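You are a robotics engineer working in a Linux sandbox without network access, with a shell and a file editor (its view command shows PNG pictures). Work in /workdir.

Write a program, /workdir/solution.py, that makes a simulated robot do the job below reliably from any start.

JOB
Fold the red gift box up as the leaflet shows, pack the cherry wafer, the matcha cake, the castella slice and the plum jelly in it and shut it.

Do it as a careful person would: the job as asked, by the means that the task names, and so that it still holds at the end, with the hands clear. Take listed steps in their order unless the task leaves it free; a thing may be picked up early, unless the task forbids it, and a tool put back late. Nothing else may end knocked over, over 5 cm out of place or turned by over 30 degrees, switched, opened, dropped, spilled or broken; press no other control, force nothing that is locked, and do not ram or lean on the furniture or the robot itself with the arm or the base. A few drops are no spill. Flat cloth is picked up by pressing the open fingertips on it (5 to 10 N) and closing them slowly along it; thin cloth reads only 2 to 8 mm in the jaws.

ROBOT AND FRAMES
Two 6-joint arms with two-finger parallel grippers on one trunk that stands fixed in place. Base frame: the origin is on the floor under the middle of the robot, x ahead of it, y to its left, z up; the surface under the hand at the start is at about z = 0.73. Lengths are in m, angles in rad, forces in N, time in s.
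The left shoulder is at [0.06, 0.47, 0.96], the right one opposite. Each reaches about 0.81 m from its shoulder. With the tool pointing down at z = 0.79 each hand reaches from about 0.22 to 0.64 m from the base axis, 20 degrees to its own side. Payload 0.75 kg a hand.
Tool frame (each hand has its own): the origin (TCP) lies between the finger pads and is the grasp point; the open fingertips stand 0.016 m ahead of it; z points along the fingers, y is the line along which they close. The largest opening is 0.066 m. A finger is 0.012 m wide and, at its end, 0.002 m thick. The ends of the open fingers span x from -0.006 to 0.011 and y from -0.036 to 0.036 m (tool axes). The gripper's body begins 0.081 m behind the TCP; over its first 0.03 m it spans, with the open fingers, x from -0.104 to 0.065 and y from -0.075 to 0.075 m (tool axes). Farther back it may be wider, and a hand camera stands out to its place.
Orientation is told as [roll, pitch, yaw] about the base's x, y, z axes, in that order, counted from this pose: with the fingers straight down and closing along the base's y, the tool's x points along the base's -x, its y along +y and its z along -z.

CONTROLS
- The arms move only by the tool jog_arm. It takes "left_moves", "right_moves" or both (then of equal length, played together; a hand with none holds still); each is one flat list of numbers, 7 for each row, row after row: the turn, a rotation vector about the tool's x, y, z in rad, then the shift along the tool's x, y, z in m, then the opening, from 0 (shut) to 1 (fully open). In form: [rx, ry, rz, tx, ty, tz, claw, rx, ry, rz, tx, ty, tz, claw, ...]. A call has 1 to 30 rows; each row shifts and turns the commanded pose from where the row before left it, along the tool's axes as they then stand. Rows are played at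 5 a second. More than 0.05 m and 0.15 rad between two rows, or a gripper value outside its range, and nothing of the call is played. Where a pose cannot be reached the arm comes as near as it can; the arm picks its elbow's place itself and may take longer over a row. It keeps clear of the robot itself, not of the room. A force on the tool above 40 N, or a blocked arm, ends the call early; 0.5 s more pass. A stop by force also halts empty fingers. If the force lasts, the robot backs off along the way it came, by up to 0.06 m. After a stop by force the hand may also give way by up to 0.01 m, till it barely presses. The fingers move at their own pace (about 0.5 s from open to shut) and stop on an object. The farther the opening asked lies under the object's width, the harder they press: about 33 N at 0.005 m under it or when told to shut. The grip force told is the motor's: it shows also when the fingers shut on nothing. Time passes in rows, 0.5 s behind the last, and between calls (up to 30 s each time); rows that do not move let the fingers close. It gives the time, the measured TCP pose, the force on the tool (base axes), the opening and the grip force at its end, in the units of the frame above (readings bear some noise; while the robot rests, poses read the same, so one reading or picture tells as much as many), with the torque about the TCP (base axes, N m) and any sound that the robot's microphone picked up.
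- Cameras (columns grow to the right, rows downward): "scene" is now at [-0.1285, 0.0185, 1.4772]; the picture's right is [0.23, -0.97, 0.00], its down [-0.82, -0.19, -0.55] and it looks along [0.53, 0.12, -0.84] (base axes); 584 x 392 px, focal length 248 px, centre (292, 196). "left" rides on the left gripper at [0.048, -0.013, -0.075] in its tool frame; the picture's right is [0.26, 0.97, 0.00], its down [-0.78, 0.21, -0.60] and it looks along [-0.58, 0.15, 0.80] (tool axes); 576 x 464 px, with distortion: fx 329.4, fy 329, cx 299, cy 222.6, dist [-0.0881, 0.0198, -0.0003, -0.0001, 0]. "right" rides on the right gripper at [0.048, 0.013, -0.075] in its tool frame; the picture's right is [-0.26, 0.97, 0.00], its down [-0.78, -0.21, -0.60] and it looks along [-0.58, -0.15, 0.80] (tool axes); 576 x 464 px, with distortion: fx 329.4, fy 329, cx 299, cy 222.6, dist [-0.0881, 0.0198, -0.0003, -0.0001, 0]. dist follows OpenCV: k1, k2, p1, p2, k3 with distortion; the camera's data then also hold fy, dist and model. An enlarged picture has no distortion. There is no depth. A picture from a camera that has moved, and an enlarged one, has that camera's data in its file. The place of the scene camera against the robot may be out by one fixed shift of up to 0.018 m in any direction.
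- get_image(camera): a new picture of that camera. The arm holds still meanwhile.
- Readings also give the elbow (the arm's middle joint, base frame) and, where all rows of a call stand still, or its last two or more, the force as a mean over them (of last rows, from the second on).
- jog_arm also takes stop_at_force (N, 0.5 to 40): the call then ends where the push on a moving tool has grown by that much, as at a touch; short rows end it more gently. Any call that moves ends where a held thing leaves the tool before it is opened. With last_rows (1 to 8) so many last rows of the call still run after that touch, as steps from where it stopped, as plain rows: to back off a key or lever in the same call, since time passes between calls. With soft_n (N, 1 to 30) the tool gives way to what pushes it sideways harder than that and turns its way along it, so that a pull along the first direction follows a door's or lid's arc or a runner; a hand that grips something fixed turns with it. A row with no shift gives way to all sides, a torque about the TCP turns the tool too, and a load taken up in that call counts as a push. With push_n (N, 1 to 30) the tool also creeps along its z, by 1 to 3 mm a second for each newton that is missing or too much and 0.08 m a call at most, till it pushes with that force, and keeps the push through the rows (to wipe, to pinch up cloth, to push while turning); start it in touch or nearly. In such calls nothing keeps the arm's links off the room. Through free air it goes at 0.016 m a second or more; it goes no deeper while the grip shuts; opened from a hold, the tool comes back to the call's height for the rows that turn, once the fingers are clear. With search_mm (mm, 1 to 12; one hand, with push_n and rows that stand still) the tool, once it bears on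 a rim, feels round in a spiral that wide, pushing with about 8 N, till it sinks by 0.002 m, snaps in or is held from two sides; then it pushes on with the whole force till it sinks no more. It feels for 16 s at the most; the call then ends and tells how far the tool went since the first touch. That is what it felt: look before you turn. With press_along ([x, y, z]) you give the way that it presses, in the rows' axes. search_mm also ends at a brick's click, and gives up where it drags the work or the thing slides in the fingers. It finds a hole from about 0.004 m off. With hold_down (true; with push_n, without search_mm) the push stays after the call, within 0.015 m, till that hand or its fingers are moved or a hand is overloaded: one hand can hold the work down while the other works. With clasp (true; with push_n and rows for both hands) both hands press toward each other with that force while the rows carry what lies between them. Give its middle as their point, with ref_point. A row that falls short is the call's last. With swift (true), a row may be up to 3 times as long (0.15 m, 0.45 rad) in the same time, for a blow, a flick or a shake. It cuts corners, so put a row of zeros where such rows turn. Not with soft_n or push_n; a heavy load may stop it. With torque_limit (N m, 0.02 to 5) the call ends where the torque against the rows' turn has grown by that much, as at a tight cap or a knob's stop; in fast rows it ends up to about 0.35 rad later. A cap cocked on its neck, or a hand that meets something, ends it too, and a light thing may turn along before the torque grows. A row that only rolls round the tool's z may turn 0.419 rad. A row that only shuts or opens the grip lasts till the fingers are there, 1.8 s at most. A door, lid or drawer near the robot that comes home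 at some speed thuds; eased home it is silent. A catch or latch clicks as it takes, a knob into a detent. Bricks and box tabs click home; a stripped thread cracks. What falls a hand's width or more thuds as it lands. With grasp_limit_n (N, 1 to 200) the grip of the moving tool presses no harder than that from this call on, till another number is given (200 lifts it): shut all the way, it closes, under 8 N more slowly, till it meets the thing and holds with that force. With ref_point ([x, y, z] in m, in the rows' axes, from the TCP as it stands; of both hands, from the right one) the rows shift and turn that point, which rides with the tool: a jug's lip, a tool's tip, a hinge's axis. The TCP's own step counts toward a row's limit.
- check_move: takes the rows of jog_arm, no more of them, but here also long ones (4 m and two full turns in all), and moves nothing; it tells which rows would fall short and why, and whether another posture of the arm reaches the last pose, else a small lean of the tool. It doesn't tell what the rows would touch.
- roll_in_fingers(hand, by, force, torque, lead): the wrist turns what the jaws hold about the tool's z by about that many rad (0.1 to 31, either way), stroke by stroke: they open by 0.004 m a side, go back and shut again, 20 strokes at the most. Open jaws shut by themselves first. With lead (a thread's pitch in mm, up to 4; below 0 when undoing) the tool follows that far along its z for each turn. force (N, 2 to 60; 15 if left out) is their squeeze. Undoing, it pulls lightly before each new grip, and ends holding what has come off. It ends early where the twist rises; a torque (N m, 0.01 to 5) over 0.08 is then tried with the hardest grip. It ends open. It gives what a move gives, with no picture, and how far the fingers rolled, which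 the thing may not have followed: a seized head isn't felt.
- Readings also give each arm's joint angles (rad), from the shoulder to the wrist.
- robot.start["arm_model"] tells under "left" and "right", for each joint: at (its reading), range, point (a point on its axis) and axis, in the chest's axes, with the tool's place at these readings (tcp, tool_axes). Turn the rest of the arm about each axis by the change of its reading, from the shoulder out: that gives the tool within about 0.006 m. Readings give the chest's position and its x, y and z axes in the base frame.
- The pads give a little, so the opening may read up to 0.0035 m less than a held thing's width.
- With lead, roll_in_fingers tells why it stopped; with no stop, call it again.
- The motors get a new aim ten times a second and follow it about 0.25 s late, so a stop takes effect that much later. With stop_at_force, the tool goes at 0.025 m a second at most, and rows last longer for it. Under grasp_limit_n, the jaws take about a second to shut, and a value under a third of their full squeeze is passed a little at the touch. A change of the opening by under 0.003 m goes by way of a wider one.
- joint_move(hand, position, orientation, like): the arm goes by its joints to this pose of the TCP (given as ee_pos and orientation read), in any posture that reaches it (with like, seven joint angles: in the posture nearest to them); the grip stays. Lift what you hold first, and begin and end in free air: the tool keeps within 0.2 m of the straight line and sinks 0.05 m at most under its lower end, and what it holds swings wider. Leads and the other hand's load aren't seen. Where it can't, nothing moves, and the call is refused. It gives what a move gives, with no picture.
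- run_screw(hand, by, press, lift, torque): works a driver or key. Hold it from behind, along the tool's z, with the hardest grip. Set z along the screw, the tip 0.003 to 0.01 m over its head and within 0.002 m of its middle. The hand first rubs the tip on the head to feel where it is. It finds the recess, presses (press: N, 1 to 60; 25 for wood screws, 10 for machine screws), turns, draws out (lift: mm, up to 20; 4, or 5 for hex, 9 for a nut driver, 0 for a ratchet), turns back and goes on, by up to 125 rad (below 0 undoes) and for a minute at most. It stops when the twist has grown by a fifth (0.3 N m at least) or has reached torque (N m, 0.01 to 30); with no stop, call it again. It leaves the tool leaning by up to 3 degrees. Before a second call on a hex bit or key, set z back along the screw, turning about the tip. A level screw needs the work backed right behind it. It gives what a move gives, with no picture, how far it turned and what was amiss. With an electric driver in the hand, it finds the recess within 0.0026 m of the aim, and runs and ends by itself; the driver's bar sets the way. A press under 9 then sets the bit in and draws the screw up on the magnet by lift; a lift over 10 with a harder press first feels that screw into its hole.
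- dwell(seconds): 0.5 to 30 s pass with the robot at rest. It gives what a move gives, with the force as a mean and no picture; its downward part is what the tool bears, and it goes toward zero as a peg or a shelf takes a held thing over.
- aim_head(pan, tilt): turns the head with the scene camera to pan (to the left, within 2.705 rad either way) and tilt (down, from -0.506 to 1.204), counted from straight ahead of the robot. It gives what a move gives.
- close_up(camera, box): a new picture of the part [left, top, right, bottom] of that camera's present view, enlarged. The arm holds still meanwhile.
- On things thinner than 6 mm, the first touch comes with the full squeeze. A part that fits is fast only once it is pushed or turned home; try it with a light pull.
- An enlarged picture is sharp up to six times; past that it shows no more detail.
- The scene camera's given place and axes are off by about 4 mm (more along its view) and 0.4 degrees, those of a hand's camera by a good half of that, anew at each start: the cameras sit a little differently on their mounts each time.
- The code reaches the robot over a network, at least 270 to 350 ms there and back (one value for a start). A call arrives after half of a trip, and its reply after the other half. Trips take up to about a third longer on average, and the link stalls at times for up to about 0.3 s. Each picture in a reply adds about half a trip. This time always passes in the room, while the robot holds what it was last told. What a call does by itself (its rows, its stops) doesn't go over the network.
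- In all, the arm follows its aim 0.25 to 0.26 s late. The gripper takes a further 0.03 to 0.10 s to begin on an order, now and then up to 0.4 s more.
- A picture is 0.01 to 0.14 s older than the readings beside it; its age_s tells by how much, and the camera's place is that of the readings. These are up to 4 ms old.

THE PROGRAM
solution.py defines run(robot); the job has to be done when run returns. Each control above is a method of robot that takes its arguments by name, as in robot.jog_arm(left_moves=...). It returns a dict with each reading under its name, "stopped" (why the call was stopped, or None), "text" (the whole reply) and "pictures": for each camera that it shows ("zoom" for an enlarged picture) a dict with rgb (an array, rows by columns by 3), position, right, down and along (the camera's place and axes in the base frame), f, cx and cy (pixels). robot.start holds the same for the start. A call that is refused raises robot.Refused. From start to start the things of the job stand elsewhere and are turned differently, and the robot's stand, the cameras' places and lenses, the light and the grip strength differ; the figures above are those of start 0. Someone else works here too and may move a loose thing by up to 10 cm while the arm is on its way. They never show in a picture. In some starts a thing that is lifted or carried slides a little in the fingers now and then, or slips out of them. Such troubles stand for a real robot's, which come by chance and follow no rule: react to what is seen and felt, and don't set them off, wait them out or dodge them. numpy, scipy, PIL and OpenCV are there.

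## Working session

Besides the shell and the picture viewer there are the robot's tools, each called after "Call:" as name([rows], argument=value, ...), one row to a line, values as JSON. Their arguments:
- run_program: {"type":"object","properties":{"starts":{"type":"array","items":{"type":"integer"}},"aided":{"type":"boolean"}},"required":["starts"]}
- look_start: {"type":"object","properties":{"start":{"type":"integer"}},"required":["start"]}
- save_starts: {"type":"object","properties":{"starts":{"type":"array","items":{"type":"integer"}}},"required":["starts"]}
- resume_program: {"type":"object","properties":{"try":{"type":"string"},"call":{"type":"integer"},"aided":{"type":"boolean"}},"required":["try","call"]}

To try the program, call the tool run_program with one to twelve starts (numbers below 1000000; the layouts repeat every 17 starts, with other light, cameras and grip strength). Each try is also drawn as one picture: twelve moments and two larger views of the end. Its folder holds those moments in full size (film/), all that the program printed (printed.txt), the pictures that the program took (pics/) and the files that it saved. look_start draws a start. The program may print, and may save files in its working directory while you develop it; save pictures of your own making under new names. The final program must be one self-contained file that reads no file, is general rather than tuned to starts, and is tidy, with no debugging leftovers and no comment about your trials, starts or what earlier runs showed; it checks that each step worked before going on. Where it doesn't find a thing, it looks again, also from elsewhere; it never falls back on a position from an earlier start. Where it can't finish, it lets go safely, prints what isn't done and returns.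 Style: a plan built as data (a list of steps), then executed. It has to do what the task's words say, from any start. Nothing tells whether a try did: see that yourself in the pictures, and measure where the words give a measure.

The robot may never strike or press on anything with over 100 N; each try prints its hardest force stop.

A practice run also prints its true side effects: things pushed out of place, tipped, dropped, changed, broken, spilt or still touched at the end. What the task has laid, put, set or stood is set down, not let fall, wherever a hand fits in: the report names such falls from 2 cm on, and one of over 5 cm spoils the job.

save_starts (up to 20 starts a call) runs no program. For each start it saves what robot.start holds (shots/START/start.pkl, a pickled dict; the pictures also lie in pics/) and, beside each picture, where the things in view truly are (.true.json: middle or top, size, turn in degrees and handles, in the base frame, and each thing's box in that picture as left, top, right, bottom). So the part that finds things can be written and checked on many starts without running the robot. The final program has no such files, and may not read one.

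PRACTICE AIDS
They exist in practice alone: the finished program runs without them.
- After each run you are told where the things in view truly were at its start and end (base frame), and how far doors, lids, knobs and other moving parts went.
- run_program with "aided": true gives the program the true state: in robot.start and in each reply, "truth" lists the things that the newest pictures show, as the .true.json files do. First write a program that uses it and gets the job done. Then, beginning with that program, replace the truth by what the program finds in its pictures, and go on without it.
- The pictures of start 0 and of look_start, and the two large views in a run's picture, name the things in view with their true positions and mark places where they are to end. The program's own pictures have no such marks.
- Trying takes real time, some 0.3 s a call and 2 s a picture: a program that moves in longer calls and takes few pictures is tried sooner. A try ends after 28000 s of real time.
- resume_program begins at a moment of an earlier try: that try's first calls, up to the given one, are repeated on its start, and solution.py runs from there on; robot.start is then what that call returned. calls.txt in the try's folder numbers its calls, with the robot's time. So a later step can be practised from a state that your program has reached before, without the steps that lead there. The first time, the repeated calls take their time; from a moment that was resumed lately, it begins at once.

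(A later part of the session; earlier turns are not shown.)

```bash
cd /workdir; cat src/h_plan.py src/f_box.py src/f_sight.py
```

```text
from g_ways import *  # DEV
# --------------------------------------------------- choosing how and where

# The gripper as balls: middles in tool axes and radii (mm).
BALLS = np.array([(-2, 0, -10, 14), (-5, 0, -35, 24), (-5, 0, -65, 30), (0, -55, -96, 23), (0, 0, -96, 30),
                  (0, 55, -96, 23), (55, 0, -72, 24), (-76, 0, -115, 33), (0, 0, -140, 40), (0, 0, -200, 35)]) * MM
FOREARM = 0.045
SLAB = (0.178, 0.845)       # the robot's own top plate ends at this x and lies under this z
# Places that the box may be slid to: x, y and yaw.
PLACES = np.array(list(product(np.arange(0.34, 0.49, 0.02), np.arange(-0.16, 0.11, 0.02),
                               np.radians(np.arange(-35, 21, 5)))))


def balls(tcp, rot):
    """Middles of the balls that make up the gripper."""
    return tcp[..., None, :] + BALLS[:, :3] @ np.swapaxes(rot, -1, -2)


def body(arm, tcp, rot):
    """Middles and radii of the balls that make up a gripper and its forearm along a path."""
    hand = balls(tcp, rot)
    wrist, elbow = hand[:, -1:], arm.elbow(arm.postures(tcp, rot)[0][0])[:, None]
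    middles = np.concatenate([hand, wrist + vec(0.15, 0.3, 0.5, 0.75)[:, None] * (elbow - wrist)], 1)
    return middles.reshape(-1, 3), np.tile(np.r_[BALLS[:, 3], [FOREARM] * 4], len(tcp))


def crowding(first, second):
    """How near two bodies come (over 1 is doubtful)."""
    return excess((cdist(first[0], second[0]) - first[1][:, None] - second[1]).min(), 0.035, 0.015)


class Move:
    """A hand's part in a step: build(box, *option) gives its path for each of some options."""

    def __init__(self, hand, build, *choices):
        self.hand, self.build, self.options = hand, build, list(product(*choices))
        self.option, self.pins = self.options[0], build is pressing

    def path(self, box):
        return self.build(box, *self.option)

    def trials(self, box):
        """The tool poses of each option, with those of coming and going."""
        paths = (self.build(box, *option) for option in self.options)
        return [poses([path[0].backed(), *path, path[-1].backed()]) for path in paths]


class Planner(Bench):
    """Picks, for the moves of a step, their options and the box's place so that the arms work at ease."""

    failures = 0            # how often the present step has failed
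    tried = trying = ()     # the hands and options with which it has failed, and those in use now

    def strain(self, move, tcp, rot):
        """How ill a move's paths of tool poses suit its arm, the robot's body and the table (over 1 is doubtful)."""
        middles = balls(tcp, rot)
        slab = (np.maximum(middles[..., 0] - SLAB[0], middles[..., 2] - SLAB[1]) - BALLS[:, 3]).min((-1, -2))
        table = (middles[..., 2] - TABLE - BALLS[:, 3])[..., 3:].min((-1, -2))
        things = self.room.gap(middles, BALLS[:, 3]).min((-1, -2))
        edge = (tcp + rot @ TIP)[..., 1:-1, 0].min(-1) - self.room.front       # card is pinned only on the table
        return (self.hands[move.hand].postures(tcp, rot)[1].min(0) + excess(slab, 0.015, 0.002)
                + excess(table, 0.015, 0.004) + excess(things, 0.012, 0.002) + move.pins * excess(edge, 0.025, 0.014))

    def shifted(self, places):
        """Rotations and shifts that take the box from where it lies to each of some places."""
        side = self.box.side
        spins = turns(UP, side * (places[:, 2] - self.box.place[2]))
        return spins, places * (1, side, 0) + TABLE * UP - spins @ self.box.origin

    def rims(self, places):
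        """Points along the card's edges with the box at each of some places."""
        spins, shifts = self.shifted(places)
        return self.box.rim(6) @ np.swapaxes(spins, 1, 2) + shifts[:, None]

    def cramp(self, places):
        """How ill the box fits on the table at each of some places (over 1 is doubtful)."""
        points, lid = self.rims(places), places[:, 0] - 0.2 * np.sin(places[:, 2])
        return (excess(self.room.gap(points).min(1), 0.02, 0.008) + excess(points[..., 0].min(1), 0.2, 0.19)
                + excess(np.minimum(places[:, 0], lid + 0.02) - self.room.front, 0.08, 0.06))

    def brushing(self, starts, ends):
        """How much the box brushes other things on its straight ways between places (over 1 is doubtful)."""
        near = [excess(self.room.gap(self.rims(starts + s * (ends - starts))).min(1), 0.016, 0.005)
                for s in np.linspace(0.05, 0.95, 10)]
        return np.mean(near, 0) * np.linalg.norm((ends - starts) * (1, 1, 0.3), axis=1) / 0.02

    def way_to(self, place):
        """The place to slide the box to first, so that on its way to another it passes what stands on the table."""
        here = self.box.place[None]
        if self.brushing(here, place)[0] < 0.5:
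            return place
        stops = np.vstack([place, PLACES[self.cramp(PLACES) < 1.5]])
        cost = sum(self.brushing(end, stops) + np.linalg.norm((stops - end) * (2, 2, 0.4), axis=1)
                   for end in (here, place))
        print('  via', np.round(cost[0], 1), np.round(cost.min(), 1), np.round(stops[cost.argmin()] * (1, 1, 57.3), 3))  # DEV
        return place if cost[0] < cost.min() + 0.4 else stops[cost.argmin()]

    def weigh(self, moves, places, extra):
        """The least cost of some moves, with the place of the box and the options that give it."""
        spins, shifts = self.shifted(places)
        paths = [[(tcp @ np.swapaxes(spins, 1, 2) + shifts[:, None], spins[:, None] @ rot)
                  for tcp, rot in move.trials(self.box)] for move in moves]
        picks = np.array(list(product(*(range(len(own)) for own in paths))))
        total = extra + sum(np.array([self.strain(move, *path) + 0.3 * self.tried.count((move.hand, option))
                                      for path, option in zip(own, move.options)])[pick]
                            for move, own, pick in zip(moves, paths, picks.T))
        best = (np.inf, None, None)
        for pick, place in zip(*np.unravel_index(np.argsort(total, None)[:1500], total.shape)):
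            cost = total[pick, place]
            if cost >= best[0]:
                break
            if len(moves) > 1:
                cost += crowding(*(body(self.hands[move.hand], own[k][0][place], own[k][1][place])
                                   for move, own, k in zip(moves[:2], paths, picks[pick])))
            if cost < best[0]:
                best = (cost, places[place], [move.options[k] for move, k in zip(moves, picks[pick])])
        return best

    def choose(self, moves):
        """Give some moves their best options for the box where it lies; gives their cost."""
        cost, _, options = self.weigh(moves, self.box.place[None], 0.0)
        for move, option in zip(moves, options):
            move.option = option
        return cost

    def best_place(self, teams):
        """A place for the box that suits one of some teams of moves better than the present one, if there is any."""
        here = min(map(self.choose, teams))
        fit = self.cramp(PLACES)
        places, fit = PLACES[fit < 1.5], fit[fit < 1.5]
        if here < 0.7 or not len(places):
            return None
        away = places - self.box.place
        fit += np.linalg.norm(away * (2, 2, 0.4), axis=1)
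        fit += np.minimum(self.brushing(self.box.place, places) / 2, 0.5)
        cost, place, _ = min((self.weigh(team, places, fit) for team in teams), key=lambda best: best[0])
        print('  place', round(here, 1), '->', round(cost, 1), np.round(place * (1, 1, 57.3), 3))  # DEV
        return self.way_to(place) if cost < here - 0.5 else None
from e_robot import *  # DEV
# ----------------------------------------------------------------- the box

def both(half):
    """A symmetric outline from its half with positive u."""
    return half + [(-u, v) for u, v in half[::-1]]


# Each panel of the flat blank: its parent, a point of its crease, the way out from there, and its outline (mm).
PANELS = {
    "floor": (None, (0, 0), (0, 0), both([(91.6, -81.7), (91.6, 81.6)])),
    "front wall": ("floor", (0, -81.7), (0, -1), both([(92.5, -81.7), (93.4, -130)])),
    "wall top": ("front wall", (0, -130), (0, -1), both([(89.3, -130), (88.9, -136.5)])),
    "inner wall": ("wall top", (0, -136.5), (0, -1), both([(88.9, -136.5), (86.3, -183.2)])),
    "back wall": ("floor", (0, 81.6), (0, 1), both([(91.7, 81.6), (91.7, 129.4)])),
    "lid": ("back wall", (0, 129.4), (0, 1), both([(87.9, 129.4), (87.9, 282.6)])),
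    "flap": ("lid", (0, 282.6), (0, 1), both([(82.4, 282.6), (70.8, 323.3)])),
}
for _side, _s in (("near", -1), ("far", 1)):
    for _name, _parent, _point, _out, _outline in (
            ("side", "floor", (91.6, 0), (1, 0), [(91.6, -79), (139.9, -79), (139.9, 79), (91.6, 79)]),
            ("front ear", _side + " side", (91.6, -78.2), (0, -1),
             [(95.2, -78.2), (95.2, -138.6), (128.1, -138.6), (138, -118.5), (138, -78.2)]),
            ("back ear", _side + " side", (91.6, 78.2), (0, 1),
             [(95.1, 78.2), (95.1, 134.1), (127.9, 134.1), (138, 113.9), (138, 78.2)]),
            ("wing", "lid", (87, 220), (1, 0),
             [(87, 276.7), (127.3, 261.1), (127.3, 180.3), (118.7, 163.3), (108.6, 148.7), (99.6, 140.4),
              (87, 136.7)])):
        PANELS[_side + " " + _name] = (_parent, (_s * _point[0], _point[1]), (_s * _out[0], _out[1]),
                                       [(_s * u, v) for u, v in _outline])


class Box:
    """The box as it lies: the floor's place and the angle of each crease (degrees).

    The lid lies to the robot's left (side 1) or right (side -1). Places are told as if it lay to the left, and u runs
    away from the robot, so that both cases read the same."""

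    def __init__(self, side, place, angles=None):
        self.side, self.place = side, np.array(place, float)
        self.angles = dict.fromkeys(PANELS, 0.0) if angles is None else dict(angles)
        self.front_hand, self.lid_hand = HANDS[::-side]
        self.basis = turn(UP * place[2]) * vec(1, side, 1)[:, None]
        self.origin = vec(place[0], side * place[1], TABLE)
        self.frames = {"floor": (self.basis, self.origin + UP * CARD / 2)}

    def at(self, place):
        return Box(self.side, place, self.angles)

    def moved(self, shift):
        return self.at(self.place + shift * (1, self.side, 0))

    def bent(self, changes):
        return Box(self.side, self.place, {**self.angles, **changes})

    def point(self, u, v, z=0.0):
        return self.origin + self.basis @ vec(u, v, z) * MM

    def tipped(self, way, v, angle):
        """A waypoint after turning about the line across the box at v; over 0 degrees the box's front end rises."""
        return way.turned(self.point(0, v), np.cross(self.basis[:, 2], self.basis[:, 1]) * np.radians(angle))

    def frame(self, name):
        """Rotation and shift that take a panel's flat points (m, from the card's middle plane) to the base frame."""
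        if name not in self.frames:
            parent, point, out, _ = PANELS[name]
            rot, shift = self.frame(parent)
            pivot, step = vec(*point, 0) * MM, turn(vec(out[1], -out[0], 0) * np.radians(self.angles[name]))
            self.frames[name] = (rot @ step, shift + rot @ (pivot - step @ pivot))
        return self.frames[name]

    def pinch(self, name, at, heading, facing=1):
        """Shut jaws on a panel: their ends at a point of the flat blank, pointing along a heading in it."""
        rot, shift = self.frame(name)
        z, x = rot @ unit((*heading, 0)), facing * rot @ unit((heading[1], -heading[0], 0))
        return Way(rot @ vec(*at, 0) * MM + shift, np.stack([x, np.cross(z, x), z], 1), speed=0.08)

    def rim(self, count=3):
        """So many points along each edge of each panel."""
        outlines = [self.outline(name) for name in PANELS]
        return np.concatenate([o + k / count * (np.roll(o, 1, 0) - o) for o in outlines for k in range(count)])

    def hides(self, view, point):
        """Mask of the panels that stand between a camera and a point."""
        mask = np.zeros(view.hidden.shape, np.uint8)
        for name in PANELS:
            outline, normal = self.outline(name), self.frame(name)[0][:, 2]
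            ahead = ((outline - view.place) @ view.rot[:, 2]).min() > 0.02
            if ahead and ((view.place - outline[0]) @ normal) * ((point - outline[0]) @ normal) < 0:
                cv2.fillConvexPoly(mask, view.project(outline).astype(np.int32), 1)
        return mask > 0

    def outline(self, name):
        rot, shift = self.frame(name)
        return np.array(PANELS[name][3]) * MM @ rot[:, :2].T + shift
from f_box import *  # DEV
# --------------------------------------------- finding the part-folded box

UTMOST = 104                                    # degrees: no crease rests farther bent than this
SHADES = 24                                     # kinds of pixel: so many shades of red, then these three
GREEN, CREAM, ELSE = SHADES, SHADES + 1, SHADES + 2
BARE, CUT = len(PANELS), len(PANELS) + 1        # parts of a drawing: each panel's face, then these two
SHADING = 0.5 * np.minimum(np.abs(np.subtract.outer(*[np.arange(SHADES)] * 2)) / 4, 1)
PLAIN = np.clip(np.arange(SHADES) / 6 - 0.6, 0.1, 1)    # the darkest reds may be the card's shadow on the table
MISMATCH = np.array([[0.0] * SHADES + [1.0, 1.4, 0.3]] * len(PANELS)
                    + [[*PLAIN, 0.0, 1.1, 0.3], [0.6] * SHADES + [1.0, 0.0, 0.25]])


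def cut_edges(name):
    """Which edges of a panel's outline are cut, not creased."""
    outline = np.array(PANELS[name][3])
    middles = (outline + np.roll(outline, -1, 0)) / 2
    creases = [(point, out) for other, (parent, point, out, _) in PANELS.items() if parent and name in (other, parent)]
    return np.all([np.abs((middles - point) @ out) > 2 for point, out in creases], 0)


CUTS = [cut_edges(name) for name in PANELS]


def table_green(view):
    """Mask of what has the table's green."""
    tint = np.log((view.smooth[..., 1] + 8) / (view.smooth[..., 0] + 8))
    light = view.smooth[..., 1]
    bright = (light > 0.6 * np.percentile(light, 90)) & ~view.card()
    if not bright.any():
        return bright
    return (tint > 0.45 * np.median(tint[bright])) & (light > 0.42 * np.median(light[bright]))


class Sight:
    """Fits a box to a picture by drawing it and counting the pixels that don't suit their part of the drawing."""

    def __init__(self, view):
        self.view = view
        green, yellow = table_green(view) & ~sweet_mask(view, "matcha cake"), view.smooth[..., :2].sum(2)
        cream = yellow > 1.06 * cv2.morphologyEx(yellow, cv2.MORPH_OPEN, np.ones((9, 9)))
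        shade = np.clip(np.log(view.smooth[..., 0] / 255 + 1e-3) / 0.09 + SHADES, 0, SHADES - 1)
        self.kinds = np.select([view.card(), green, cream & (yellow > 0.55 * np.percentile(yellow, 90))],
                               [shade, GREEN, CREAM], ELSE).astype(np.uint8)

    def back_to_front(self, corners, normals):
        """An order of the panels in which none hides a later one."""
        heights = np.stack([(outline @ normals.T).T[:, [0] * (8 - len(outline)) + list(range(len(outline)))]
                            for outline in corners], 1)
        heights -= np.diagonal(heights[..., 0])[:, None, None]
        over = (heights.min(2) > -2.5 * MM) | (heights.max(2) < 2.5 * MM).T
        waits, order = (over & ~over.T).astype(int), []
        for _ in corners:
            order.append(np.argmin(waits.sum(0)))
            waits[order[-1]] = 0
            waits[order[-1], order[-1]] = 99
        return order

    def draw(self, box):
        drawing = np.full(self.kinds.shape, BARE, np.uint8)
        corners = [box.outline(name) for name in PANELS]
        normals = np.array([box.frame(name)[0][:, 2] for name in PANELS])
        normals *= np.sign(((self.view.place - [outline[0] for outline in corners]) * normals).sum(1))[:, None]
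        for k in self.back_to_front(corners, normals):
            slab = corners[k] + normals[k] * vec(1, -1)[:, None, None] * CARD / 2
            face, back = np.round((self.view.project(slab) - 0.5) * 16).astype(np.int32)
            cv2.fillConvexPoly(drawing, cv2.convexHull(np.vstack([face, back])), int(k), 8, 4)
            for a in np.flatnonzero(CUTS[k]) - len(face):
                cv2.fillConvexPoly(drawing, np.array([face[a], face[a + 1], back[a + 1], back[a]]), CUT, 8, 4)
            cv2.fillConvexPoly(drawing, face, int(k), 8, 4)
        return drawing

    def counts(self, box):
        return cv2.calcHist([self.draw(box), self.kinds], [0, 1], None, MISMATCH.shape,
                            [0, MISMATCH.shape[0], 0, MISMATCH.shape[1]])

    def cost(self, box):
        counts = self.counts(box)
        return (counts * MISMATCH).sum() + (counts[:BARE, :SHADES] @ SHADING).min(1).sum()

    def misfit(self, box):
        """The share of the box's pixels that show the table, or card just beside it."""
        drawn = (self.draw(box) != BARE).astype(np.uint8)
        beside = cv2.dilate(drawn, np.ones((15, 15))) > drawn
        wrong = ((drawn > 0) & (self.kinds == GREEN)).sum() + (beside & (self.kinds > 6) & (self.kinds < SHADES)).sum()
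        return wrong / drawn.sum() if drawn.any() else 1.0

    def search(self, box, spread):
        """The box shifted, and turned by up to so many degrees, to where its outline covers the red best."""
        def small(mask):
            return cv2.resize(mask.astype(np.float32), None, fx=0.5, fy=0.5, interpolation=cv2.INTER_AREA)

        red, middle, best = small(self.kinds < SHADES), box.point(0, 60), (0.0, box)
        red = cv2.copyMakeBorder(red, *[40] * 4, cv2.BORDER_CONSTANT)
        for angle in np.radians(np.arange(-spread, spread + 1, 4)):
            turned = box.at(box.place + (0, 0, angle))
            turned = turned.moved(middle - turned.point(0, 60))
            shape = small(self.draw(turned) != BARE)
            shape = (2 * shape - cv2.dilate(shape, np.ones((7, 7)))) / max(shape.sum(), 1)
            x, y, w, h = cv2.boundingRect((shape != 0).astype(np.uint8))
            if w:
                _, score, _, at = cv2.minMaxLoc(cv2.matchTemplate(red, shape[y:y + h, x:x + w], cv2.TM_CCORR))
                if score > best[0]:
                    pixel = self.view.project(middle) + 2 * (vec(*at) - (x, y) - 40)
                    best = (score, turned.moved(self.view.on_level(pixel, TABLE) - middle))
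        return best[1]

    def scan(self, box, names):
        """The box where it lies, with some creases at the angles that suit the picture best."""
        return min((box.bent(dict(zip(names, angles))) for angles in product(range(0, 91, 15), repeat=len(names))),
                   key=self.cost)

    def edge_shifts(self, box, other):
        """How far, in pixels, points on the cut edges move across these edges from one drawing to another."""
        shifts = []
        for name, cut in zip(PANELS, CUTS):
            ends, moved = (self.view.project(each.outline(name)) for each in (box, other))
            along, move = np.roll(ends, -1, 0) - ends, moved - ends
            across = along[:, ::-1] * (1, -1) / np.sqrt(np.linalg.norm(along, axis=1, keepdims=True) + 1e-9)
            shifts += [((move + s * (np.roll(move, -1, 0) - move)) * across).sum(1)[cut] for s in (0.2, 0.8)]
        return np.concatenate(shifts)

    def fit(self, box, loose, scanned=()):
        """The box's place and the angles of the loose creases; the scanned ones may be at any angle."""
        first = np.r_[box.place, [box.angles[name] for name in loose]]
        trust = np.array([0.0] * 3 + [1.5 if name in scanned else 5.0 for name in loose])
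        units = np.r_[MM, MM, 0.006, [2.0] * len(loose)]

        def made(x):
            return Box(box.side, x[:3], {**box.angles, **dict(zip(loose, x[3:]))})

        def cost(x):
            return self.cost(made(x)) + trust @ np.abs(x - first) + 1e3 * np.maximum(x[3:] - UTMOST, 0).sum()

        def coupled(x, count):
            """Steps of one of the first so many values each, which the others make up for as well as they can."""
            jac = np.stack([self.edge_shifts(made(x), made(x + step)) for step in np.diag(units)[:count]], 1)
            spread = np.linalg.inv(jac.T @ jac + np.diag(1 + 20 * trust[:count]))
            return np.pad(spread / np.diag(spread)[:, None], ((0, 0), (0, len(x) - count))) * units

        def sweep(x, names, reach):
            for name in names:
                k, least = 3 + loose.index(name), -45 if "ear" in name.split() else 0
                angles = np.arange(max(x[k] - reach, least), min(x[k] + reach, UTMOST), 2)
                x = min([x] + [np.r_[x[:k], a, x[k + 1:]] for a in angles], key=cost)
            return x

        def refine(x, sizes):
            return descend(cost, x, [*coupled(x, len(x)), *np.diag(units)], sizes)

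        sides = [name for name in ("near side", "far side") if name in loose and box.angles[name] > 10]
        x = descend(cost, first, [*coupled(first, 3), *np.diag(units)[:3]], (4, 2, 1))
        for _ in range(2):
            x = refine(sweep(sweep(x, scanned, 150), sides, 24), (2, 1))
        kick = np.r_[3 * MM * np.cos(x[2]), 3 * MM * np.sin(x[2]), np.zeros(len(x) - 2)]
        x = min([x] + [refine(sweep(x + s * kick, sides, 10), (1,)) for s in (1, -1) if sides], key=cost)
        return made(refine(x, (0.5,)))
```

```bash
cd /workdir; cat src/k_pack.py src/e_robot.py; cat exp.py; cat build.py; cat /tmp/t2.py; cat /tmp/sh.py
```

```text
from j_steps import *  # DEV
import pickle  # DEV
# ----------------------------------------------------------------- packing

GRIP = 12                   # N with which a sweet is held
MARGIN = 20 * MM            # by which a carried sweet clears what it passes
GLIMPSED, SEEN, FLAT = 0.2, 0.45, 0.8       # scores from which a sweet is worth a look, is seen, and surely lies flat
SWEET_LEANS = (0, -20, 20)


def sweet_way(name, middle, across, lean):
    """The open jaws round a sweet with this middle, closing along a level line."""
    across = unit(across * (1, 1, 0) + 1e-6)
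    along = np.cross(UP, across)
    rot = axes(along * sind(lean) - UP * cosd(lean), across)
    return Way(middle - 4.5 * MM * UP + 6 * MM * sind(lean) * along, rot, min(SWEETS[name].width * MM + 0.018, JAW))


def level_widths(name, find):
    """The most nearly level lines along which the jaws can span a sweet."""
    widths = find.rot.T[:1 + (SWEETS[name].width == SWEETS[name].length)]
    return widths[np.abs(widths[:, 2]) < np.abs(widths[:, 2]).min() + 0.2]


def on_edge(name, find):
    """Whether a sweet stands so that the jaws cannot span it."""
    return abs(level_widths(name, find)[0, 2]) > 0.55


def slot(box, name):
    """Where a sweet's middle is to be in the box."""
    sweet = SWEETS[name]
    v = 35 if sweet.hand == box.lid_hand else sweet.length / 2 - 59
    return box.point(sweet.u, v, (CARD + THICK / 2) / MM)


def putting(box, name, facing, lean):
    return sweet_way(name, slot(box, name), facing * box.basis[:, 0], lean)


def hanging(name, find, grip, rot):
    """The corners of a held sweet, counted from the fingertips, once the hand has turned to these axes."""
    return (sweet_corners(name, find.middle, find.rot) - grip.p) @ grip.rot @ rot.T


def setting(box, name, find, grip, rot):
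    """The waypoint at which a held sweet touches the floor of the box so that, let go, it lies at its place."""
    corners, along = hanging(name, find, grip, rot), np.cross(UP, rot[:, 1])
    middle, low = corners.mean(0), corners[corners[:, 2].argmin()]
    lie = (middle - low) @ along
    rest = vec(*middle[:2], low[2] + THICK / 2) + (np.sign(lie) * SWEETS[name].length * MM / 2 - lie) * along
    return Way(slot(box, name) - rest, rot, speed=0.03)


class Packer(Folder):
    """The steps that put the sweets into the box."""

    def look_closely(self, name, point):
        return spot_sweet(self.close_up(point + vec((0.06, 0.06, 0.01), (-0.06, -0.06, -0.01))), name, point)

    def find_sweet(self, name):
        """The scene camera looks for a sweet; failing that, each hand's camera, from its rest and over the table."""
        guesses = sweet_guesses(self.picture("scene"), name, self.room.outline)
        find = best_find(self.look_closely(name, guess) for guess in guesses)
        for hand, y in product(HANDS, (0.43, 0.15)):
            if find.score > SEEN:
                break
            self.hands.swing(hand, [self.rest_way(hand).but(p=vec(0.32, SIDE[hand] * y, 0.96))])
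            view = self.picture(hand)
            guesses = sweet_guesses(view, name, self.room.outline)
            find = best_find([find, *(spot_sweet(view, name, guess) for guess in guesses)])
            self.rest(hand)
        if find.score < GLIMPSED:
            raise Trouble("the %s is not to be seen" % name)
        return find

    def survey(self, hand, name, find):
        """A hand's camera looks at a sweet from several sides, to tell whether it is tilted or lies on something."""
        views, aim = [], vec(*find.middle[:2], LYING + 0.01)
        for roll in (-70, 0, 70):
            rot = leaning(self.hands[hand], aim, 12, 0, roll)
            self.hands.swing(hand, [Way(aim - rot @ vec(-0.04, 0, 0.11), rot, JAW)])
            views.append(self.picture(hand))
            views[-1].hidden |= self.box.hides(views[-1], aim)
        fit = fit_sweet(views, name, aim)
        pickle.dump((views, name, aim, self.robot.last.get('truth')), open('s%d.pkl' % self.robot.n, 'wb'))  # DEV
        if fit.score < SEEN:
            raise Trouble("the %s is not where it was" % name)
        print('  survey', round(fit.score, 2), np.round((fit.middle - find.middle) * 1e3), np.round(fit.rot[2], 2))  # DEV
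        if abs(fit.rot[2, 2]) > cosd(15) and fit.middle[2] < LYING + 0.008:
            return best_find(spot_sweet(view, name, vec(*fit.middle[:2], LYING)) for view in views)
        return fit

    def packed(self, name):
        """Whether a sweet is seen lying at its place in the box, clear of where the flap comes down."""
        find = self.look_closely(name, slot(self.box, name))
        off = self.box.basis.T @ (find.middle - slot(self.box, name))
        print('  packed?', name, round(find.score, 2), np.round(self.box.basis.T @ (find.middle - slot(self.box, name)) * 1e3))  # DEV
        return find.score > 0.55 and np.linalg.norm(off) < 0.014 and off[1] > -0.0075

    def check_sweets(self):
        """Pack anew a sweet that has been shoved from its place."""
        for name in SWEETS:
            if not self.packed(name):
                self.pack(name)
                raise Trouble("the %s had left its place" % name)

    def clearance(self, points):
        """How far points on the table are from the card that stands up."""
        rim = self.box.rim(16)
        return cdist(np.array(points)[:, :2], rim[rim[:, 2] > TABLE + 0.015, :2]).min(1)

    def carriage(self, name, find, grip, rot):
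        """The path that takes a held sweet to its place in the box, no higher than it must."""
        place, rim = setting(self.box, name, find, grip, rot), self.box.rim(16)
        ways = [grip.towards(place, s) for s in np.linspace(0, 1, 15)]
        near = cdist([way.p[:2] for way in ways], rim[:, :2]) < 0.045 + np.linalg.norm(place.p - grip.p) / 14
        tops = np.maximum.accumulate(np.where(near, rim[:, 2], LYING + THICK / 2).max(1))
        return [way.but(p=vec(*way.p[:2], top + MARGIN - hanging(name, find, grip, way.rot)[:, 2].min()), gap=0.0,
                        speed=0.15) for way, top in zip(ways, tops)] + [place]

    def fetching(self, hand, name, find):
        """The easiest path to look at a sweet, take it and put it into the box."""
        def path(across, lean, *put):
            grip = sweet_way(name, find.middle, across, lean)
            look = grip.but(grip.rot @ vec(0.015, 0, -0.095))
            return [look, grip, *self.carriage(name, find, grip, putting(self.box, name, *put).rot)]

        def cost(path):
            grip, spin = path[1], path[-1].rot @ path[1].rot.T
            fingers = [grip.p + side * grip.gap / 2 * grip.rot[:, 1] for side in BOTH]
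            tilt = np.arccos(min(abs(spin[2] @ find.rot[:, 2]), 1.0))
            return (self.hands[hand].postures(*poses(path))[1].min() + 6 * tilt + np.hypot(*grip.rot[:2, 2])
                    + excess(np.linalg.norm(turn_of(spin)), 0.5, 3.0)
                    + excess(self.clearance(fingers).min(), 0.025, 0.012))

        lines = find.rot.T[2:] if on_edge(name, find) else level_widths(name, find)
        takes = [side * line for side in BOTH for line in lines]
        return min((path(*option) for option in product(takes, SWEET_LEANS, BOTH, SWEET_LEANS)), key=cost)

    def pack(self, name):
        find = self.find_sweet(name)
        hand = HANDS[int(find.middle[1] < 0)]
        self.stage((Move(hand, lambda box, *put: [putting(box, name, *put)], BOTH, SWEET_LEANS),))
        for _ in range(3):
            self.approach(hand, self.fetching(hand, name, find))
            before, find = find, spot_sweet(self.picture(hand), name, find.middle)
            print('  sweet', name, round(before.score, 2), round(find.score, 2), np.round((find.middle - before.middle) * 1e3))  # DEV
            if np.linalg.norm(find.middle - before.middle) < 0.008 or find.score < GLIMPSED:
                break
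        if find.score < FLAT or self.failures:
            find = self.survey(hand, name, find)
        path = self.fetching(hand, name, find)
        self.approach(hand, path)
        try:
            if self.grasp(hand, name, find, path[1]):
                return self.carry(hand, name, find, path[-1].rot)
        finally:
            self.set_down(hand, path[1], path[-1])
        if on_edge(name, find) and abs(find.rot[2, 2]) < 0.4 and self.failures % 4 != 3:
            self.topple(hand, name, find, path[1].rot)
        elif abs(find.rot[2, 2]) < cosd(15) or self.clearance([find.middle])[0] < 0.045 or self.failures > 2:
            self.nudge(hand, name, find, path[1].rot)
        raise Trouble("the jaws could not take the %s" % name)

    def sink(self, hand, goal):
        """Lower a hand to a waypoint in short steps, making up for how it trails; gives by how much it is barred."""
        arm = self.hands[hand]
        self.hands.move({hand: [goal.but(p=vec(*goal.p[:2], max(goal.p[2] + 0.065, LYING + 0.07))),
                                goal.but(0.048 * UP, speed=0.06)]})
        trail = np.clip(arm.way.p - arm.tip()[0], -8 * MM, 8 * MM) * (0.7, 0.7, 1)
        for height in (0.034, 0.022, 0.01, 0.0, 0.0):
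            self.hands.move({hand: goal.but(height * UP + trail, speed=0.06)})
            short = arm.tip()[0][2] - goal.p[2] - height
            print('    sink', height, np.round(trail * 1e3, 1), np.round((arm.tip()[0] - goal.p - height * UP) * 1e3, 1))  # DEV
            if short > 8 * MM or not height and short < 2.5 * MM:
                break
            trail -= 0.5 * short * UP
        return short + height

    def grasp(self, hand, name, find, grip):
        """Take a sweet, higher up if the tray's rim bars a finger; tells whether the jaws hold it across its width."""
        arm = self.hands[hand]
        if on_edge(name, find):
            return False
        barred = self.sink(hand, grip.but(MM * UP))
        if barred > 7 * MM:
            return False
        if barred > 4 * MM:
            self.hands.move({hand: arm.way.but(p=vec(*arm.way.p[:2], arm.tip()[0][2] + MM))})
        self.hands.move({hand: [arm.way.but(gap=0.0)] * 3}, grasp_limit_n=GRIP)
        self.st('grip', hand)  # DEV
        if arm.width < 5 * MM:
            raise Trouble("the %s is not where it was" % name)
        return self.grips(hand, name)

    def grips(self, hand, name):
        return abs(self.hands[hand].width - SWEETS[name].width * MM) < 5 * MM

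    def carry(self, hand, name, find, rot):
        """Take a held sweet over the box, see how it hangs in the jaws by then, and lower it to its place."""
        arm = self.hands[hand]
        grip = Way(*arm.tip())
        find = find._replace(middle=find.middle + grip.rot[:, 1] * (grip.rot[:, 1] @ (grip.p - find.middle)))
        *over, place = self.carriage(name, find, grip, rot)
        self.hands.move({hand: over}, carrying=True)
        self.st('leg', hand)  # DEV
        if not self.grips(hand, name):
            raise Trouble("the %s slipped in the %s hand" % (name, hand))
        view, now = self.picture(hand), Way(*arm.tip())
        middle = now.p + hanging(name, find, grip, now.rot).mean(0)
        seen = spot_sweet(view, name, middle)
        print('  held', round(seen.score, 2), np.round(self.box.basis.T @ (seen.middle - middle) * 1e3))  # DEV
        if seen.score > SEEN and abs(find.rot[2, 2]) > cosd(15):
            along = np.cross(UP, rot[:, 1])
            place = place.but(along * (along @ (middle - seen.middle)))
        self.hands.move({hand: [place.but(p=vec(*place.p[:2], arm.way.p[2]), speed=0.1),
                                place.but(0.015 * UP, speed=0.1), place]}, carrying=True)
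        self.st('leg', hand)  # DEV

    def roomiest(self, point, ways):
        """The one of some directions from a point that leads away from the card; others get their turn on failures."""
        room = np.minimum(self.clearance(point + 0.04 * ways), 0.06)
        room[3 * self.failures % len(room)] += 0.008
        return ways[room.argmax()]

    def nudge(self, hand, name, find, rot):
        """The fingertips come down on a sweet and draw it towards free room; only a little if a tray may come along."""
        far = 0.04 if self.clearance([find.middle])[0] < 0.09 else 0.012
        towards = self.roomiest(find.middle, turns(UP, np.radians(np.arange(0, 360, 45))) @ rot[:, 1])
        top = sweet_corners(name, find.middle, find.rot)[:, 2].max()
        self.sink(hand, Way(vec(*find.middle[:2], top - 0.01), rot, 0.012))
        self.hands.move({hand: self.hands[hand].way.but(far * towards, speed=0.04)})
        self.st('nudged', hand)  # DEV

    def topple(self, hand, name, find, rot):
        """The jaws pinch a sweet that stands on edge and lean it towards free room, until it will lie down there."""
        towards = self.roomiest(find.middle, np.outer(BOTH, rot[:, 1]))
        heights = sweet_corners(name, find.middle, find.rot)[:, 2]
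        self.sink(hand, Way(vec(*find.middle[:2], heights.max() - 0.014), rot, 0.036))
        grip, foot = self.hands[hand].way.but(gap=0.0), vec(*find.middle[:2], heights.min()) + towards * THICK / 2
        self.hands.move({hand: [grip] * 5 + [grip.turned(foot, np.cross(UP, towards) * a) for a in (0.35, 0.7)]},
                        grasp_limit_n=GRIP)
        self.st('leant', hand)  # DEV
        self.let_go(hand)
        self.st('toppled', hand)  # DEV

    def set_down(self, hand, *places):
        """Open the jaws; what they still hold high up is first taken to the nearest of some places."""
        arm = self.hands[hand]
        goal = min(places, key=lambda way: np.linalg.norm(way.p - arm.way.p)).but(gap=0.0, speed=0.05)
        if arm.way.gap < 0.01 and arm.width > 0.015 and arm.way.p[2] > goal.p[2] + 0.015:
            self.hands.move({hand: [goal.but(p=vec(*goal.p[:2], arm.way.p[2])), goal]})
        free = arm.way.but(gap=min(max(arm.width, 0.02) + 0.01, JAW))
        self.hands.move({hand: [free] * 4 + [free.but(p=vec(*free.p[:2], CLEAR - 0.03), speed=0.1)]}, grasp_limit_n=200)
from d_calibrate import *  # DEV
# ------------------------------------------------------ looking and moving

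GAZES = ((0.0, 0.93), (0.0, 0.8), (0.3, 0.93), (-0.3, 0.93))       # pan and tilt of the head


class Bench:
    """The robot at its table: calibrated hands and cameras."""

    def __init__(self, robot):
        self.robot = robot
        self.hands = Hands(robot)
        self.scene_error = np.zeros(6)
        self.scene = None
        for name in HANDS:
            self.hands[name].read_camera(*View(robot.start["pictures"][name]).told)

    def picture(self, camera):
        reply = self.hands.listen(self.robot.get_image(camera=camera))
        view = View(reply["pictures"][camera])
        if camera == "scene":
            view.place, view.rot = nudged(view.told, self.scene_error)
            self.scene = view
        else:
            arm = self.hands[camera]
            arm.read_camera(*view.told)
            view.place, view.rot = hand_camera(arm, arm.q, view.told)
            view.hidden = finger_mask(view, arm)
< truncated lines 284-318 >
...ce, view.rot), x), place, vec(0.05, 0.05, 0.2),
                              (20, 12, 8, 5))[0]
            shot = measure_pose(view, (view.place, view.rot), place, False)
            if shot:
                return shot
        raise Trouble("the flat box is not to be seen")

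    def look_round(self, name, place):
        """Pictures of the blank from one hand in many postures; its errors are fitted as they come."""
        arm, shots = self.hands[name], []
        middle = laid(place, vec(0, 0.06))
        for out, sideways, roll, dx, dy in LOOKS:
            aim = middle + vec(dx, arm.side * dy, 0)
            rot = leaning(arm, aim, out, sideways, roll)
            p = aim - rot @ vec(-0.055, 0, 0.12)
            way = Way(vec(p[0], p[1], max(p[2], 0.84)), rot, JAW, speed=0.2)
            while np.linalg.norm(way.p - 0.21 * rot[:, 2] - arm.shoulder) > 0.56:
                way = way.but(0.02 * unit((arm.shoulder - way.p) * (1, 1, 0)))
            self.hands.move({name: [way, way]})
            view = self.picture(name)
            shot = measure_pose(view, (view.place, view.rot), place, True)
            if shot:
                shots.append(dict(shot, q=arm.q))
                arm.error = solve(lambda e: self.arm_residual(arm, shots, e, place), arm.error, 1e-5, 2)[0]
        return shots

    @staticmethod
    def arm_residual(arm, shots, error, place):
        return np.concatenate([pose_residual(s, hand_camera(arm, s["q"], s["view"].told, error), place)
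                               for s in shots] + [error / ERROR_SPREAD])

    def calibrate(self):
        """Fit the errors of both arms and all cameras, using the flat blank as the target; gives its place."""
        self.scene_error = np.zeros(6)
        for name in HANDS:
            self.hands[name].error = np.zeros(17)
            self.hands.jump(name, self.rest_way(name))
        scene, shots = self.find_blank(), {}
        place, view = scene["place"], scene["view"]
        for name in HANDS:
            shots[name] = self.look_round(name, place)
            self.park([name])
        if np.abs((self.find_blank()["place"] - place) * (1, 1, 0.2)).max() > 1.5 * MM:
            raise Trouble("the box was moved while the hands looked at it")
        if min(map(len, shots.values())) < 4:
            raise Trouble("a hand's camera saw too little of the box")
        arms = [self.hands[name] for name in HANDS]
        fingers = [finger_residual(arm, shots[arm.name]) for arm in arms]

        def residual(x):
            parts = [pose_residual(scene, nudged(view.told, x[3:9]), x[:3]), x[3:9] / np.repeat((0.012, 0.006), 3)]
            for arm, finger, error in zip(arms, fingers, x[9:].reshape(2, -1)):
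                gaps = finger(error)
                parts += [self.arm_residual(arm, shots[arm.name], error, x[:3]), gaps / (1 + gaps ** 2) ** 0.25]
            return np.concatenate(parts)

        x = solve(residual, np.r_[place, self.scene_error, arms[0].error, arms[1].error], 1e-5, 5)[0]
        print('calib', np.round(x[:3], 4), 'scene', np.round(x[3:9] * 1e3, 1), 'chi', np.sum(residual(x) ** 2), len(residual(x)), 'shots', [len(a) for a in shots.values()])  # DEV
        self.scene_error = x[3:9]
        for arm, error in zip(arms, x[9:].reshape(2, -1)):
            arm.error = error
            arm.way = Way(*arm.tip(), arm.way.gap)
        return x[:3]
import sys,pickle,glob;sys.path.insert(0,'/workdir/src')
from e_robot import *
np.set_printoptions(linewidth=200,suppress=True,precision=4)
SW={}
def truth(T):
    if not T: return ''
    o=[]
    for t in T:
        n=t['name']
        if n=='red gift box': o.insert(0,'box %s %g tilt %g'%(t['centre'],t['yaw'],t['tilt']))
        elif n in SW and SW[n]: o.append('%s %s %g tilt %g'%(n[:6],t['centre'],t['yaw'],t['tilt']))
        elif 'now' in t and abs(t['now'])>1.5: o.append('%s %g'%(n[13:].replace('left ','L').replace('right ','R'),t['now']))
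    return '; '.join(o)
def save(b,extra,name='state'):
    pickle.dump(({h:vars(b.hands[h]) for h in HANDS},b.scene_error,extra),open(name+'.pkl','wb'))
def restore(robot,path):
    b=Bench.__new__(Bench);b.robot=robot;b.hands=Hands(robot);b.scene=None
    A,b.scene_error,extra=pickle.load(open(path,'rb'))
    for h in HANDS:
        vars(b.hands[h]).update(A[h]);w=b.hands[h].way
        if not hasattr(w,'at'): w.at=TIP
    return b,extra
class Frame:
    def __init__(s,place): s.o=vec(place[0],place[1],TABLE);s.R=turn(UP*place[2])
    def p(s,*a): return s.o+s.R@vec(*a)*MM
    def d(s,*a): return s.R@vec(*a)
    def inv(s,p): return s.R.T@(p-s.o)/MM
def rep(b,F,tag,pic=True,hands=HANDS):
    s=''
    for h in hands:
        a=b.hands[h];s+=' %s %s err %s f %s w %.1f|'%(h[0],np.round(F.inv(a.tip(a.way.at)[0]),1),np.round(F.inv(a.tip(a.way.at)[0])-F.inv(a.way.p),1),np.round(F.R.T@a.felt),a.width*1e3)
    T=b.hands.reply.get('truth')
    if pic:
        if b.scene is None: b.picture('scene')
        pix=b.scene.project(F.p(0,0,30) if pic in (True,1) else F.p(*pic));w=b.scene.size/4.5
        T=b.robot.close_up(camera='scene',box=[int(a) for a in(*(pix-w/2),*(pix+w/2))]).get('truth')
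    print(tag,b.hands.reply['t'],s,truth(T),b.hands.heard);b.hands.heard=''
def ang(b,name):
    for t in b.hands.reply.get('truth') or []:
        if t['name']=='red gift box '+name: return t.get('now')
def boxpos(b):
    for t in b.hands.reply.get('truth') or []:
        if t['name']=='red gift box': return t['centre'],t['yaw']
def retruth(b,F,off):
    """frame from truth; off = calibrated minus true"""
    for t in b.hands.reply.get('truth') or []:
        if t['name']=='red gift box':
            G=Frame(vec(t['centre'][0],t['centre'][1],np.radians(t['yaw']))+off);F.o,F.R=G.o,G.R

from l_run import *
PIV={'left side':(-91.6,0),'right side':(91.6,0),'front wall':(0,-81.7),'back wall':(0,81.6),'lid':(0,129.4),'lid flap':(0,282.6)}
def myname(n,side):
    n=n[13:].replace('lid wing','wing').replace('lid flap','flap')
    a,b=('near','far')[::side]
    return n.replace('left',a).replace('right',b)
def truebox(T,old,off=None):
    """Box from truth; off=(shift xy, dyaw, about xy)"""
    t=[t for t in T if t['name']=='red gift box']
    if not t: return None
    t=t[0];yaw=np.radians(t['yaw']);side=1 if np.cos(yaw)>0 else -1
    ang=dict(old.angles) if old else dict.fromkeys(PANELS,0.0)
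    for k in T:
        if 'now' in k and k['name'].startswith('red gift box'): ang[myname(k['name'],side)]=k['now']
    x0=vec(t['centre'][0],side*t['centre'][1],side*wrap(yaw,np.pi))
    def res(x):
        B=Box(side,x,ang);r=[(x[:2]-x0[:2])*1e3,[np.degrees(x[2]-x0[2])]]
        for k in T:
            if k['name'][13:] in PIV and 'pivot' in k:
                n=myname(k['name'],side);rot,sh=B.frame(n)
                r.append((rot@vec(*PANELS[n][1],0)*MM+sh-k['pivot'])[:2]*1e3)
        return np.concatenate(r)
    x=solve(res,x0,1e-5,2)[0]
    if off is not None:
        p=vec(x[0],side*x[1],0);c=vec(*off[3:5],0);p=turn(UP*off[2])@(p-c)+c+vec(*off[:2],0)
        x=vec(p[0],side*p[1],x[2]+side*off[2])
    return Box(side,x,ang)
class Count:
    def __init__(s,r,n=0): s.r=r;s.n=n;s.seen={};s.start=r.start;s.Refused=getattr(r,'Refused',Exception)
    def __getattr__(s,k):
        f=getattr(s.r,k)
        def g(**a):
            s.n+=1;r=f(**a);s.last=r
            for t in r.get('truth') or []:
                if 'now' in t and t['name'].startswith('red gift box'): s.seen[t['name']]=t['now']
            return r
        return g
def short(n): return ''.join(w[0] for w in n.split()) if ' ' in n else n
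class Dev(Job):
    off=None;nh=0
    def saw(s,sight,box,loose,scanned):
        T=s.robot.last.get('truth');mis=sight.misfit(box);true=None
        o='LOC %s mis %.3f'%(np.round(box.place*(1e3,1e3,57.3)),mis)
        if T:
            if s.off is None:
                t=truebox(T,box);P=lambda b:vec(b.place[0],b.side*b.place[1],b.side*b.place[2]);s.off=np.r_[P(box)-P(t),P(t)[:2]]
            true=truebox(T,box.bent({myname(k,box.side):a for k,a in s.robot.seen.items()}),s.off)
        if true:
            o+=' err %s '%np.round((box.place-true.place)*(1e3,1e3,57.3),1)
            o+=' '.join('%s%s %.0f%+.0f'%('*'*(n in scanned),short(n),true.angles[n],box.angles[n]-true.angles[n]) for n in PANELS if n in scanned or abs(box.angles[n]-true.angles[n])>5 or abs(s.box.angles[n]-true.angles[n])>5)
        else: o+=' '+' '.join('%s %.0f'%(short(n),box.angles[n]) for n in PANELS if n in scanned or abs(box.angles[n]-s.box.angles[n])>5)
        print(o)
        pickle.dump((s.robot.last['pictures']['zoom'],s.scene_error,s.box,true or box,scanned,loose),open('v%d.pkl'%s.robot.n,'wb'))
    drops=None
    def find_sweet(s,name):
        SW.clear();SW[name]=True;return super().find_sweet(name)
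    def carry(s,hand,name,find,rot):
        if s.drops and s.failures==0 and name in s.drops:
            arm=s.hands[hand];*over,place=s.carriage(name,find,Way(*arm.tip()),rot)
            s.hands.move({hand:over},carrying=True)
            p=s.box.point(*s.drops[name]);w=arm.way.but(p=vec(*p[:2],arm.way.p[2]))
            s.hands.move({hand:[w,w]},carrying=True);s.hands.move({hand:[w.but(gap=JAW)]*4});s.wait(1.0)
            raise Trouble('DROPPED on purpose')
        return super().carry(hand,name,find,rot)
    def tr(s):
        T=s.hands.reply.get('truth') or []
        return truth([t for t in T if abs(t.get('now',99)-(s.box.angles[myname(t['name'],s.box.side)] if 'now' in t else 0))>1.2])
    def st(s,tag,*hands):
        if s.box is None: return
        o=''
        for h in hands:
            a=s.hands[h];o+=' %s lag %s w%.1f'%(h[0],np.round(s.box.basis.T@(a.tip(a.way.at)[0]-a.way.p)*1e3,1),a.width*1e3)
        r=s.hands.reply
        print(tag,round(r['t']),'#%d'%s.robot.n,o,s.tr(),s.hands.heard[s.nh:] if len(s.hands.heard)>=s.nh else s.hands.heard,r['stopped'] or '',[k for k in r if 'reach' in k] or '');s.nh=len(s.hands.heard)
        s.mark('n%d'%s.robot.n)
    def mark(s,name):
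        pickle.dump(({h:vars(s.hands[h]) for h in HANDS},s.scene_error,s.box,s.off,s.room,s.locked,s.misfit),open(name+'.pkl','wb'))
def resume(robot,path,n=0):
    robot=Count(robot,n);s=Dev.__new__(Dev);s.robot=robot;s.hands=Hands(robot);s.scene=None
    if not path.endswith('.pkl'): path=glob.glob('/workdir/runs/%s*'%path)[0][14:]+'/n%d.pkl'%n
    d=pickle.load(open('/workdir/runs/'+path,'rb'));s.scene_error=d[1]
    for h in HANDS:
        vars(s.hands[h]).update(d[0][h]);s.hands[h].doubtful=d[0][h].get('doubtful',False);w=s.hands[h].way
        if not hasattr(w,'at'): w.at=TIP
    if len(d)>=4:
        s.box,s.off=d[2:4]
        if len(d)>5: s.locked,s.misfit=d[5:7]
        if len(d)>4: s.room=d[4]
        else: s.room=pickle.load(open('/workdir/room6.pkl','rb'))
    else:
        s.box=Box(1,d[2]);s.off=np.r_[d[2]-vec(0.454,-0.016,np.radians(5.2)),0.454,-0.016]
    s.picture('scene');s.hands.reply=robot.start
    return s
    
def go(s,first=0,last=99):
    plan=[Step("find the box",Job.begin,(),(),None)]+PLAN
    if isinstance(first,str): first=[k for k,p in enumerate(plan) if first in p.words][0]
    if isinstance(last,str): last=[k for k,p in enumerate(plan) if last in p.words][0]
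    import time
    for step in plan[first:last+1]:
        try: s.perform(step)
        except (Trouble,s.robot.Refused) as e:
            print('GAVE UP',step.words,e);s.retreat();return
    s.st('END cpu %.0f'%time.process_time())
def quiet(): sys.stdout=open('log.txt','w',buffering=1)
def fresh(robot):
    quiet();return Dev(Count(robot))
import re,sys
ORDER='a_geometry b_arm c_vision d_calibrate e_robot f_box f_sight g_ways h_plan i_work j_steps k_pack l_run'.split()
DOC='''"""Folds the red gift box as its leaflet shows, packs the four sweets and shuts the lid.

The flat blank serves to calibrate both arms and all cameras. Then the steps of PLAN are carried out in turn; after each
one the box's drawing is fitted to a picture, and a step that has not worked is done again."""
'''
parts=[]
for n in ORDER:
    L=[l for l in open('/workdir/src/%s.py'%n).read().splitlines() if not l.rstrip().endswith('# DEV')]
    parts.append('\n'.join(L).strip('\n'))
out=DOC+'\n'+'\n\n\n'.join(parts)+'\n'
open(sys.argv[1] if len(sys.argv)>1 else '/workdir/solution.py','w').write(out)
print(len(out.splitlines()),'lines; long:',[k+1 for k,l in enumerate(out.splitlines()) if len(l)>120])
import sys,time,json;sys.path.insert(0,'/tmp')
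from off import *
from PIL import Image
def pic(f):
    d=json.load(open(f[:-4]+'.json'));d['rgb']=np.array(Image.open(f).convert('RGB'));return d
class Stop(Exception): pass
class Dry(Dev):
    def slide(s,p): print('   go',np.round(p*(1,1,57.3),3),'brush %.1f'%s.brushing(s.box.place[None],p)[0]);s.box=s.box.at(p)
    drag=slide
    def locate(s,*a): pass
    def stage(s,*t): super().stage(*t);raise Stop
AFTER={'loosen':{'near side':21},'stand the near side':{'near side':64},'stand the far side':{'far side':64},
 'crease the near side':{'near side':90,'near front ear':-30,'near back ear':-30},'crease the far side':{'far side':90,'far front ear':-30,'far back ear':-30},
 'near front ear':{'near front ear':86},'far front ear':{'far front ear':86},'near back ear':{'near back ear':90},'far back ear':{'far back ear':90},
 'front wall up':{'front wall':52},'roll':ROLLED,'stand the near wing':{'near wing':62},'crease the near wing':{'near wing':97},'stand the far wing':{'far wing':62},'crease the far wing':{'far wing':97},'flap':{'flap':52},'raise':{'back wall':42,'lid':2}}
for d in sys.argv[1:]:
    s=load(d+'/0');s.__class__=Dry;p='/workdir/runs/'+d
    f=sorted(glob.glob(p+'/pics/*_scene.png'))[3]
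    v=View(pic(f));v.place,v.rot=nudged(v.told,s.scene_error);s.room=Room(v,[s.box.outline(n) for n in PANELS])
    print('=====',d,np.round(s.box.place*(1,1,57.3),3));t=time.time()
    for st in PLAN:
        if 'pack' in st.words or 'sweets' in st.words: continue
        print(st.words)
        try: st.action(s,*st.arguments)
        except Stop: pass
        for k in AFTER:
            if k in st.words: s.box=s.box.bent(AFTER[k])
    print(time.time()-t)
from pic import *
import ast
for d in sys.argv[1:]:
    L=open('/workdir/runs/'+d+'/log.txt').read().splitlines()
    k=[i for i,l in enumerate(L) if l.startswith('astride')][0]
    print('==',d,[l for l in L[:k] if 'staged' in l][-1])
    n=int(re.search(r'#(\d+)',L[k]).group(1));s=load(d+'/%d'%n);b=s.box
    # true box before
    j=max(i for i in range(k) if L[i].startswith('LOC'));print(L[j][:80])
    for l in L[k:k+11]:
        m=re.search(r'box (\[[^]]*\]) (-?[\d.]+) tilt (\S+)',l)
        if not m: continue
        c=np.array(ast.literal_eval(m.group(1)));c[:2]+=s.off[:2]
        rel=b.basis.T@(c-b.origin)*1e3
        ang=[(re.search(r'[; ] ?%s (-?[\d.]+)'%k,l) or [0,'?'])[1] for k in ('back wall','lid','lid flap')]
        lags=re.findall(r'lag (\[[^]]*\])',l)
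        print(l.split()[0],np.round(rel[:2]),m.group(2),m.group(3),ang,*[re.sub(' +',' ',x) for x in lags])
```

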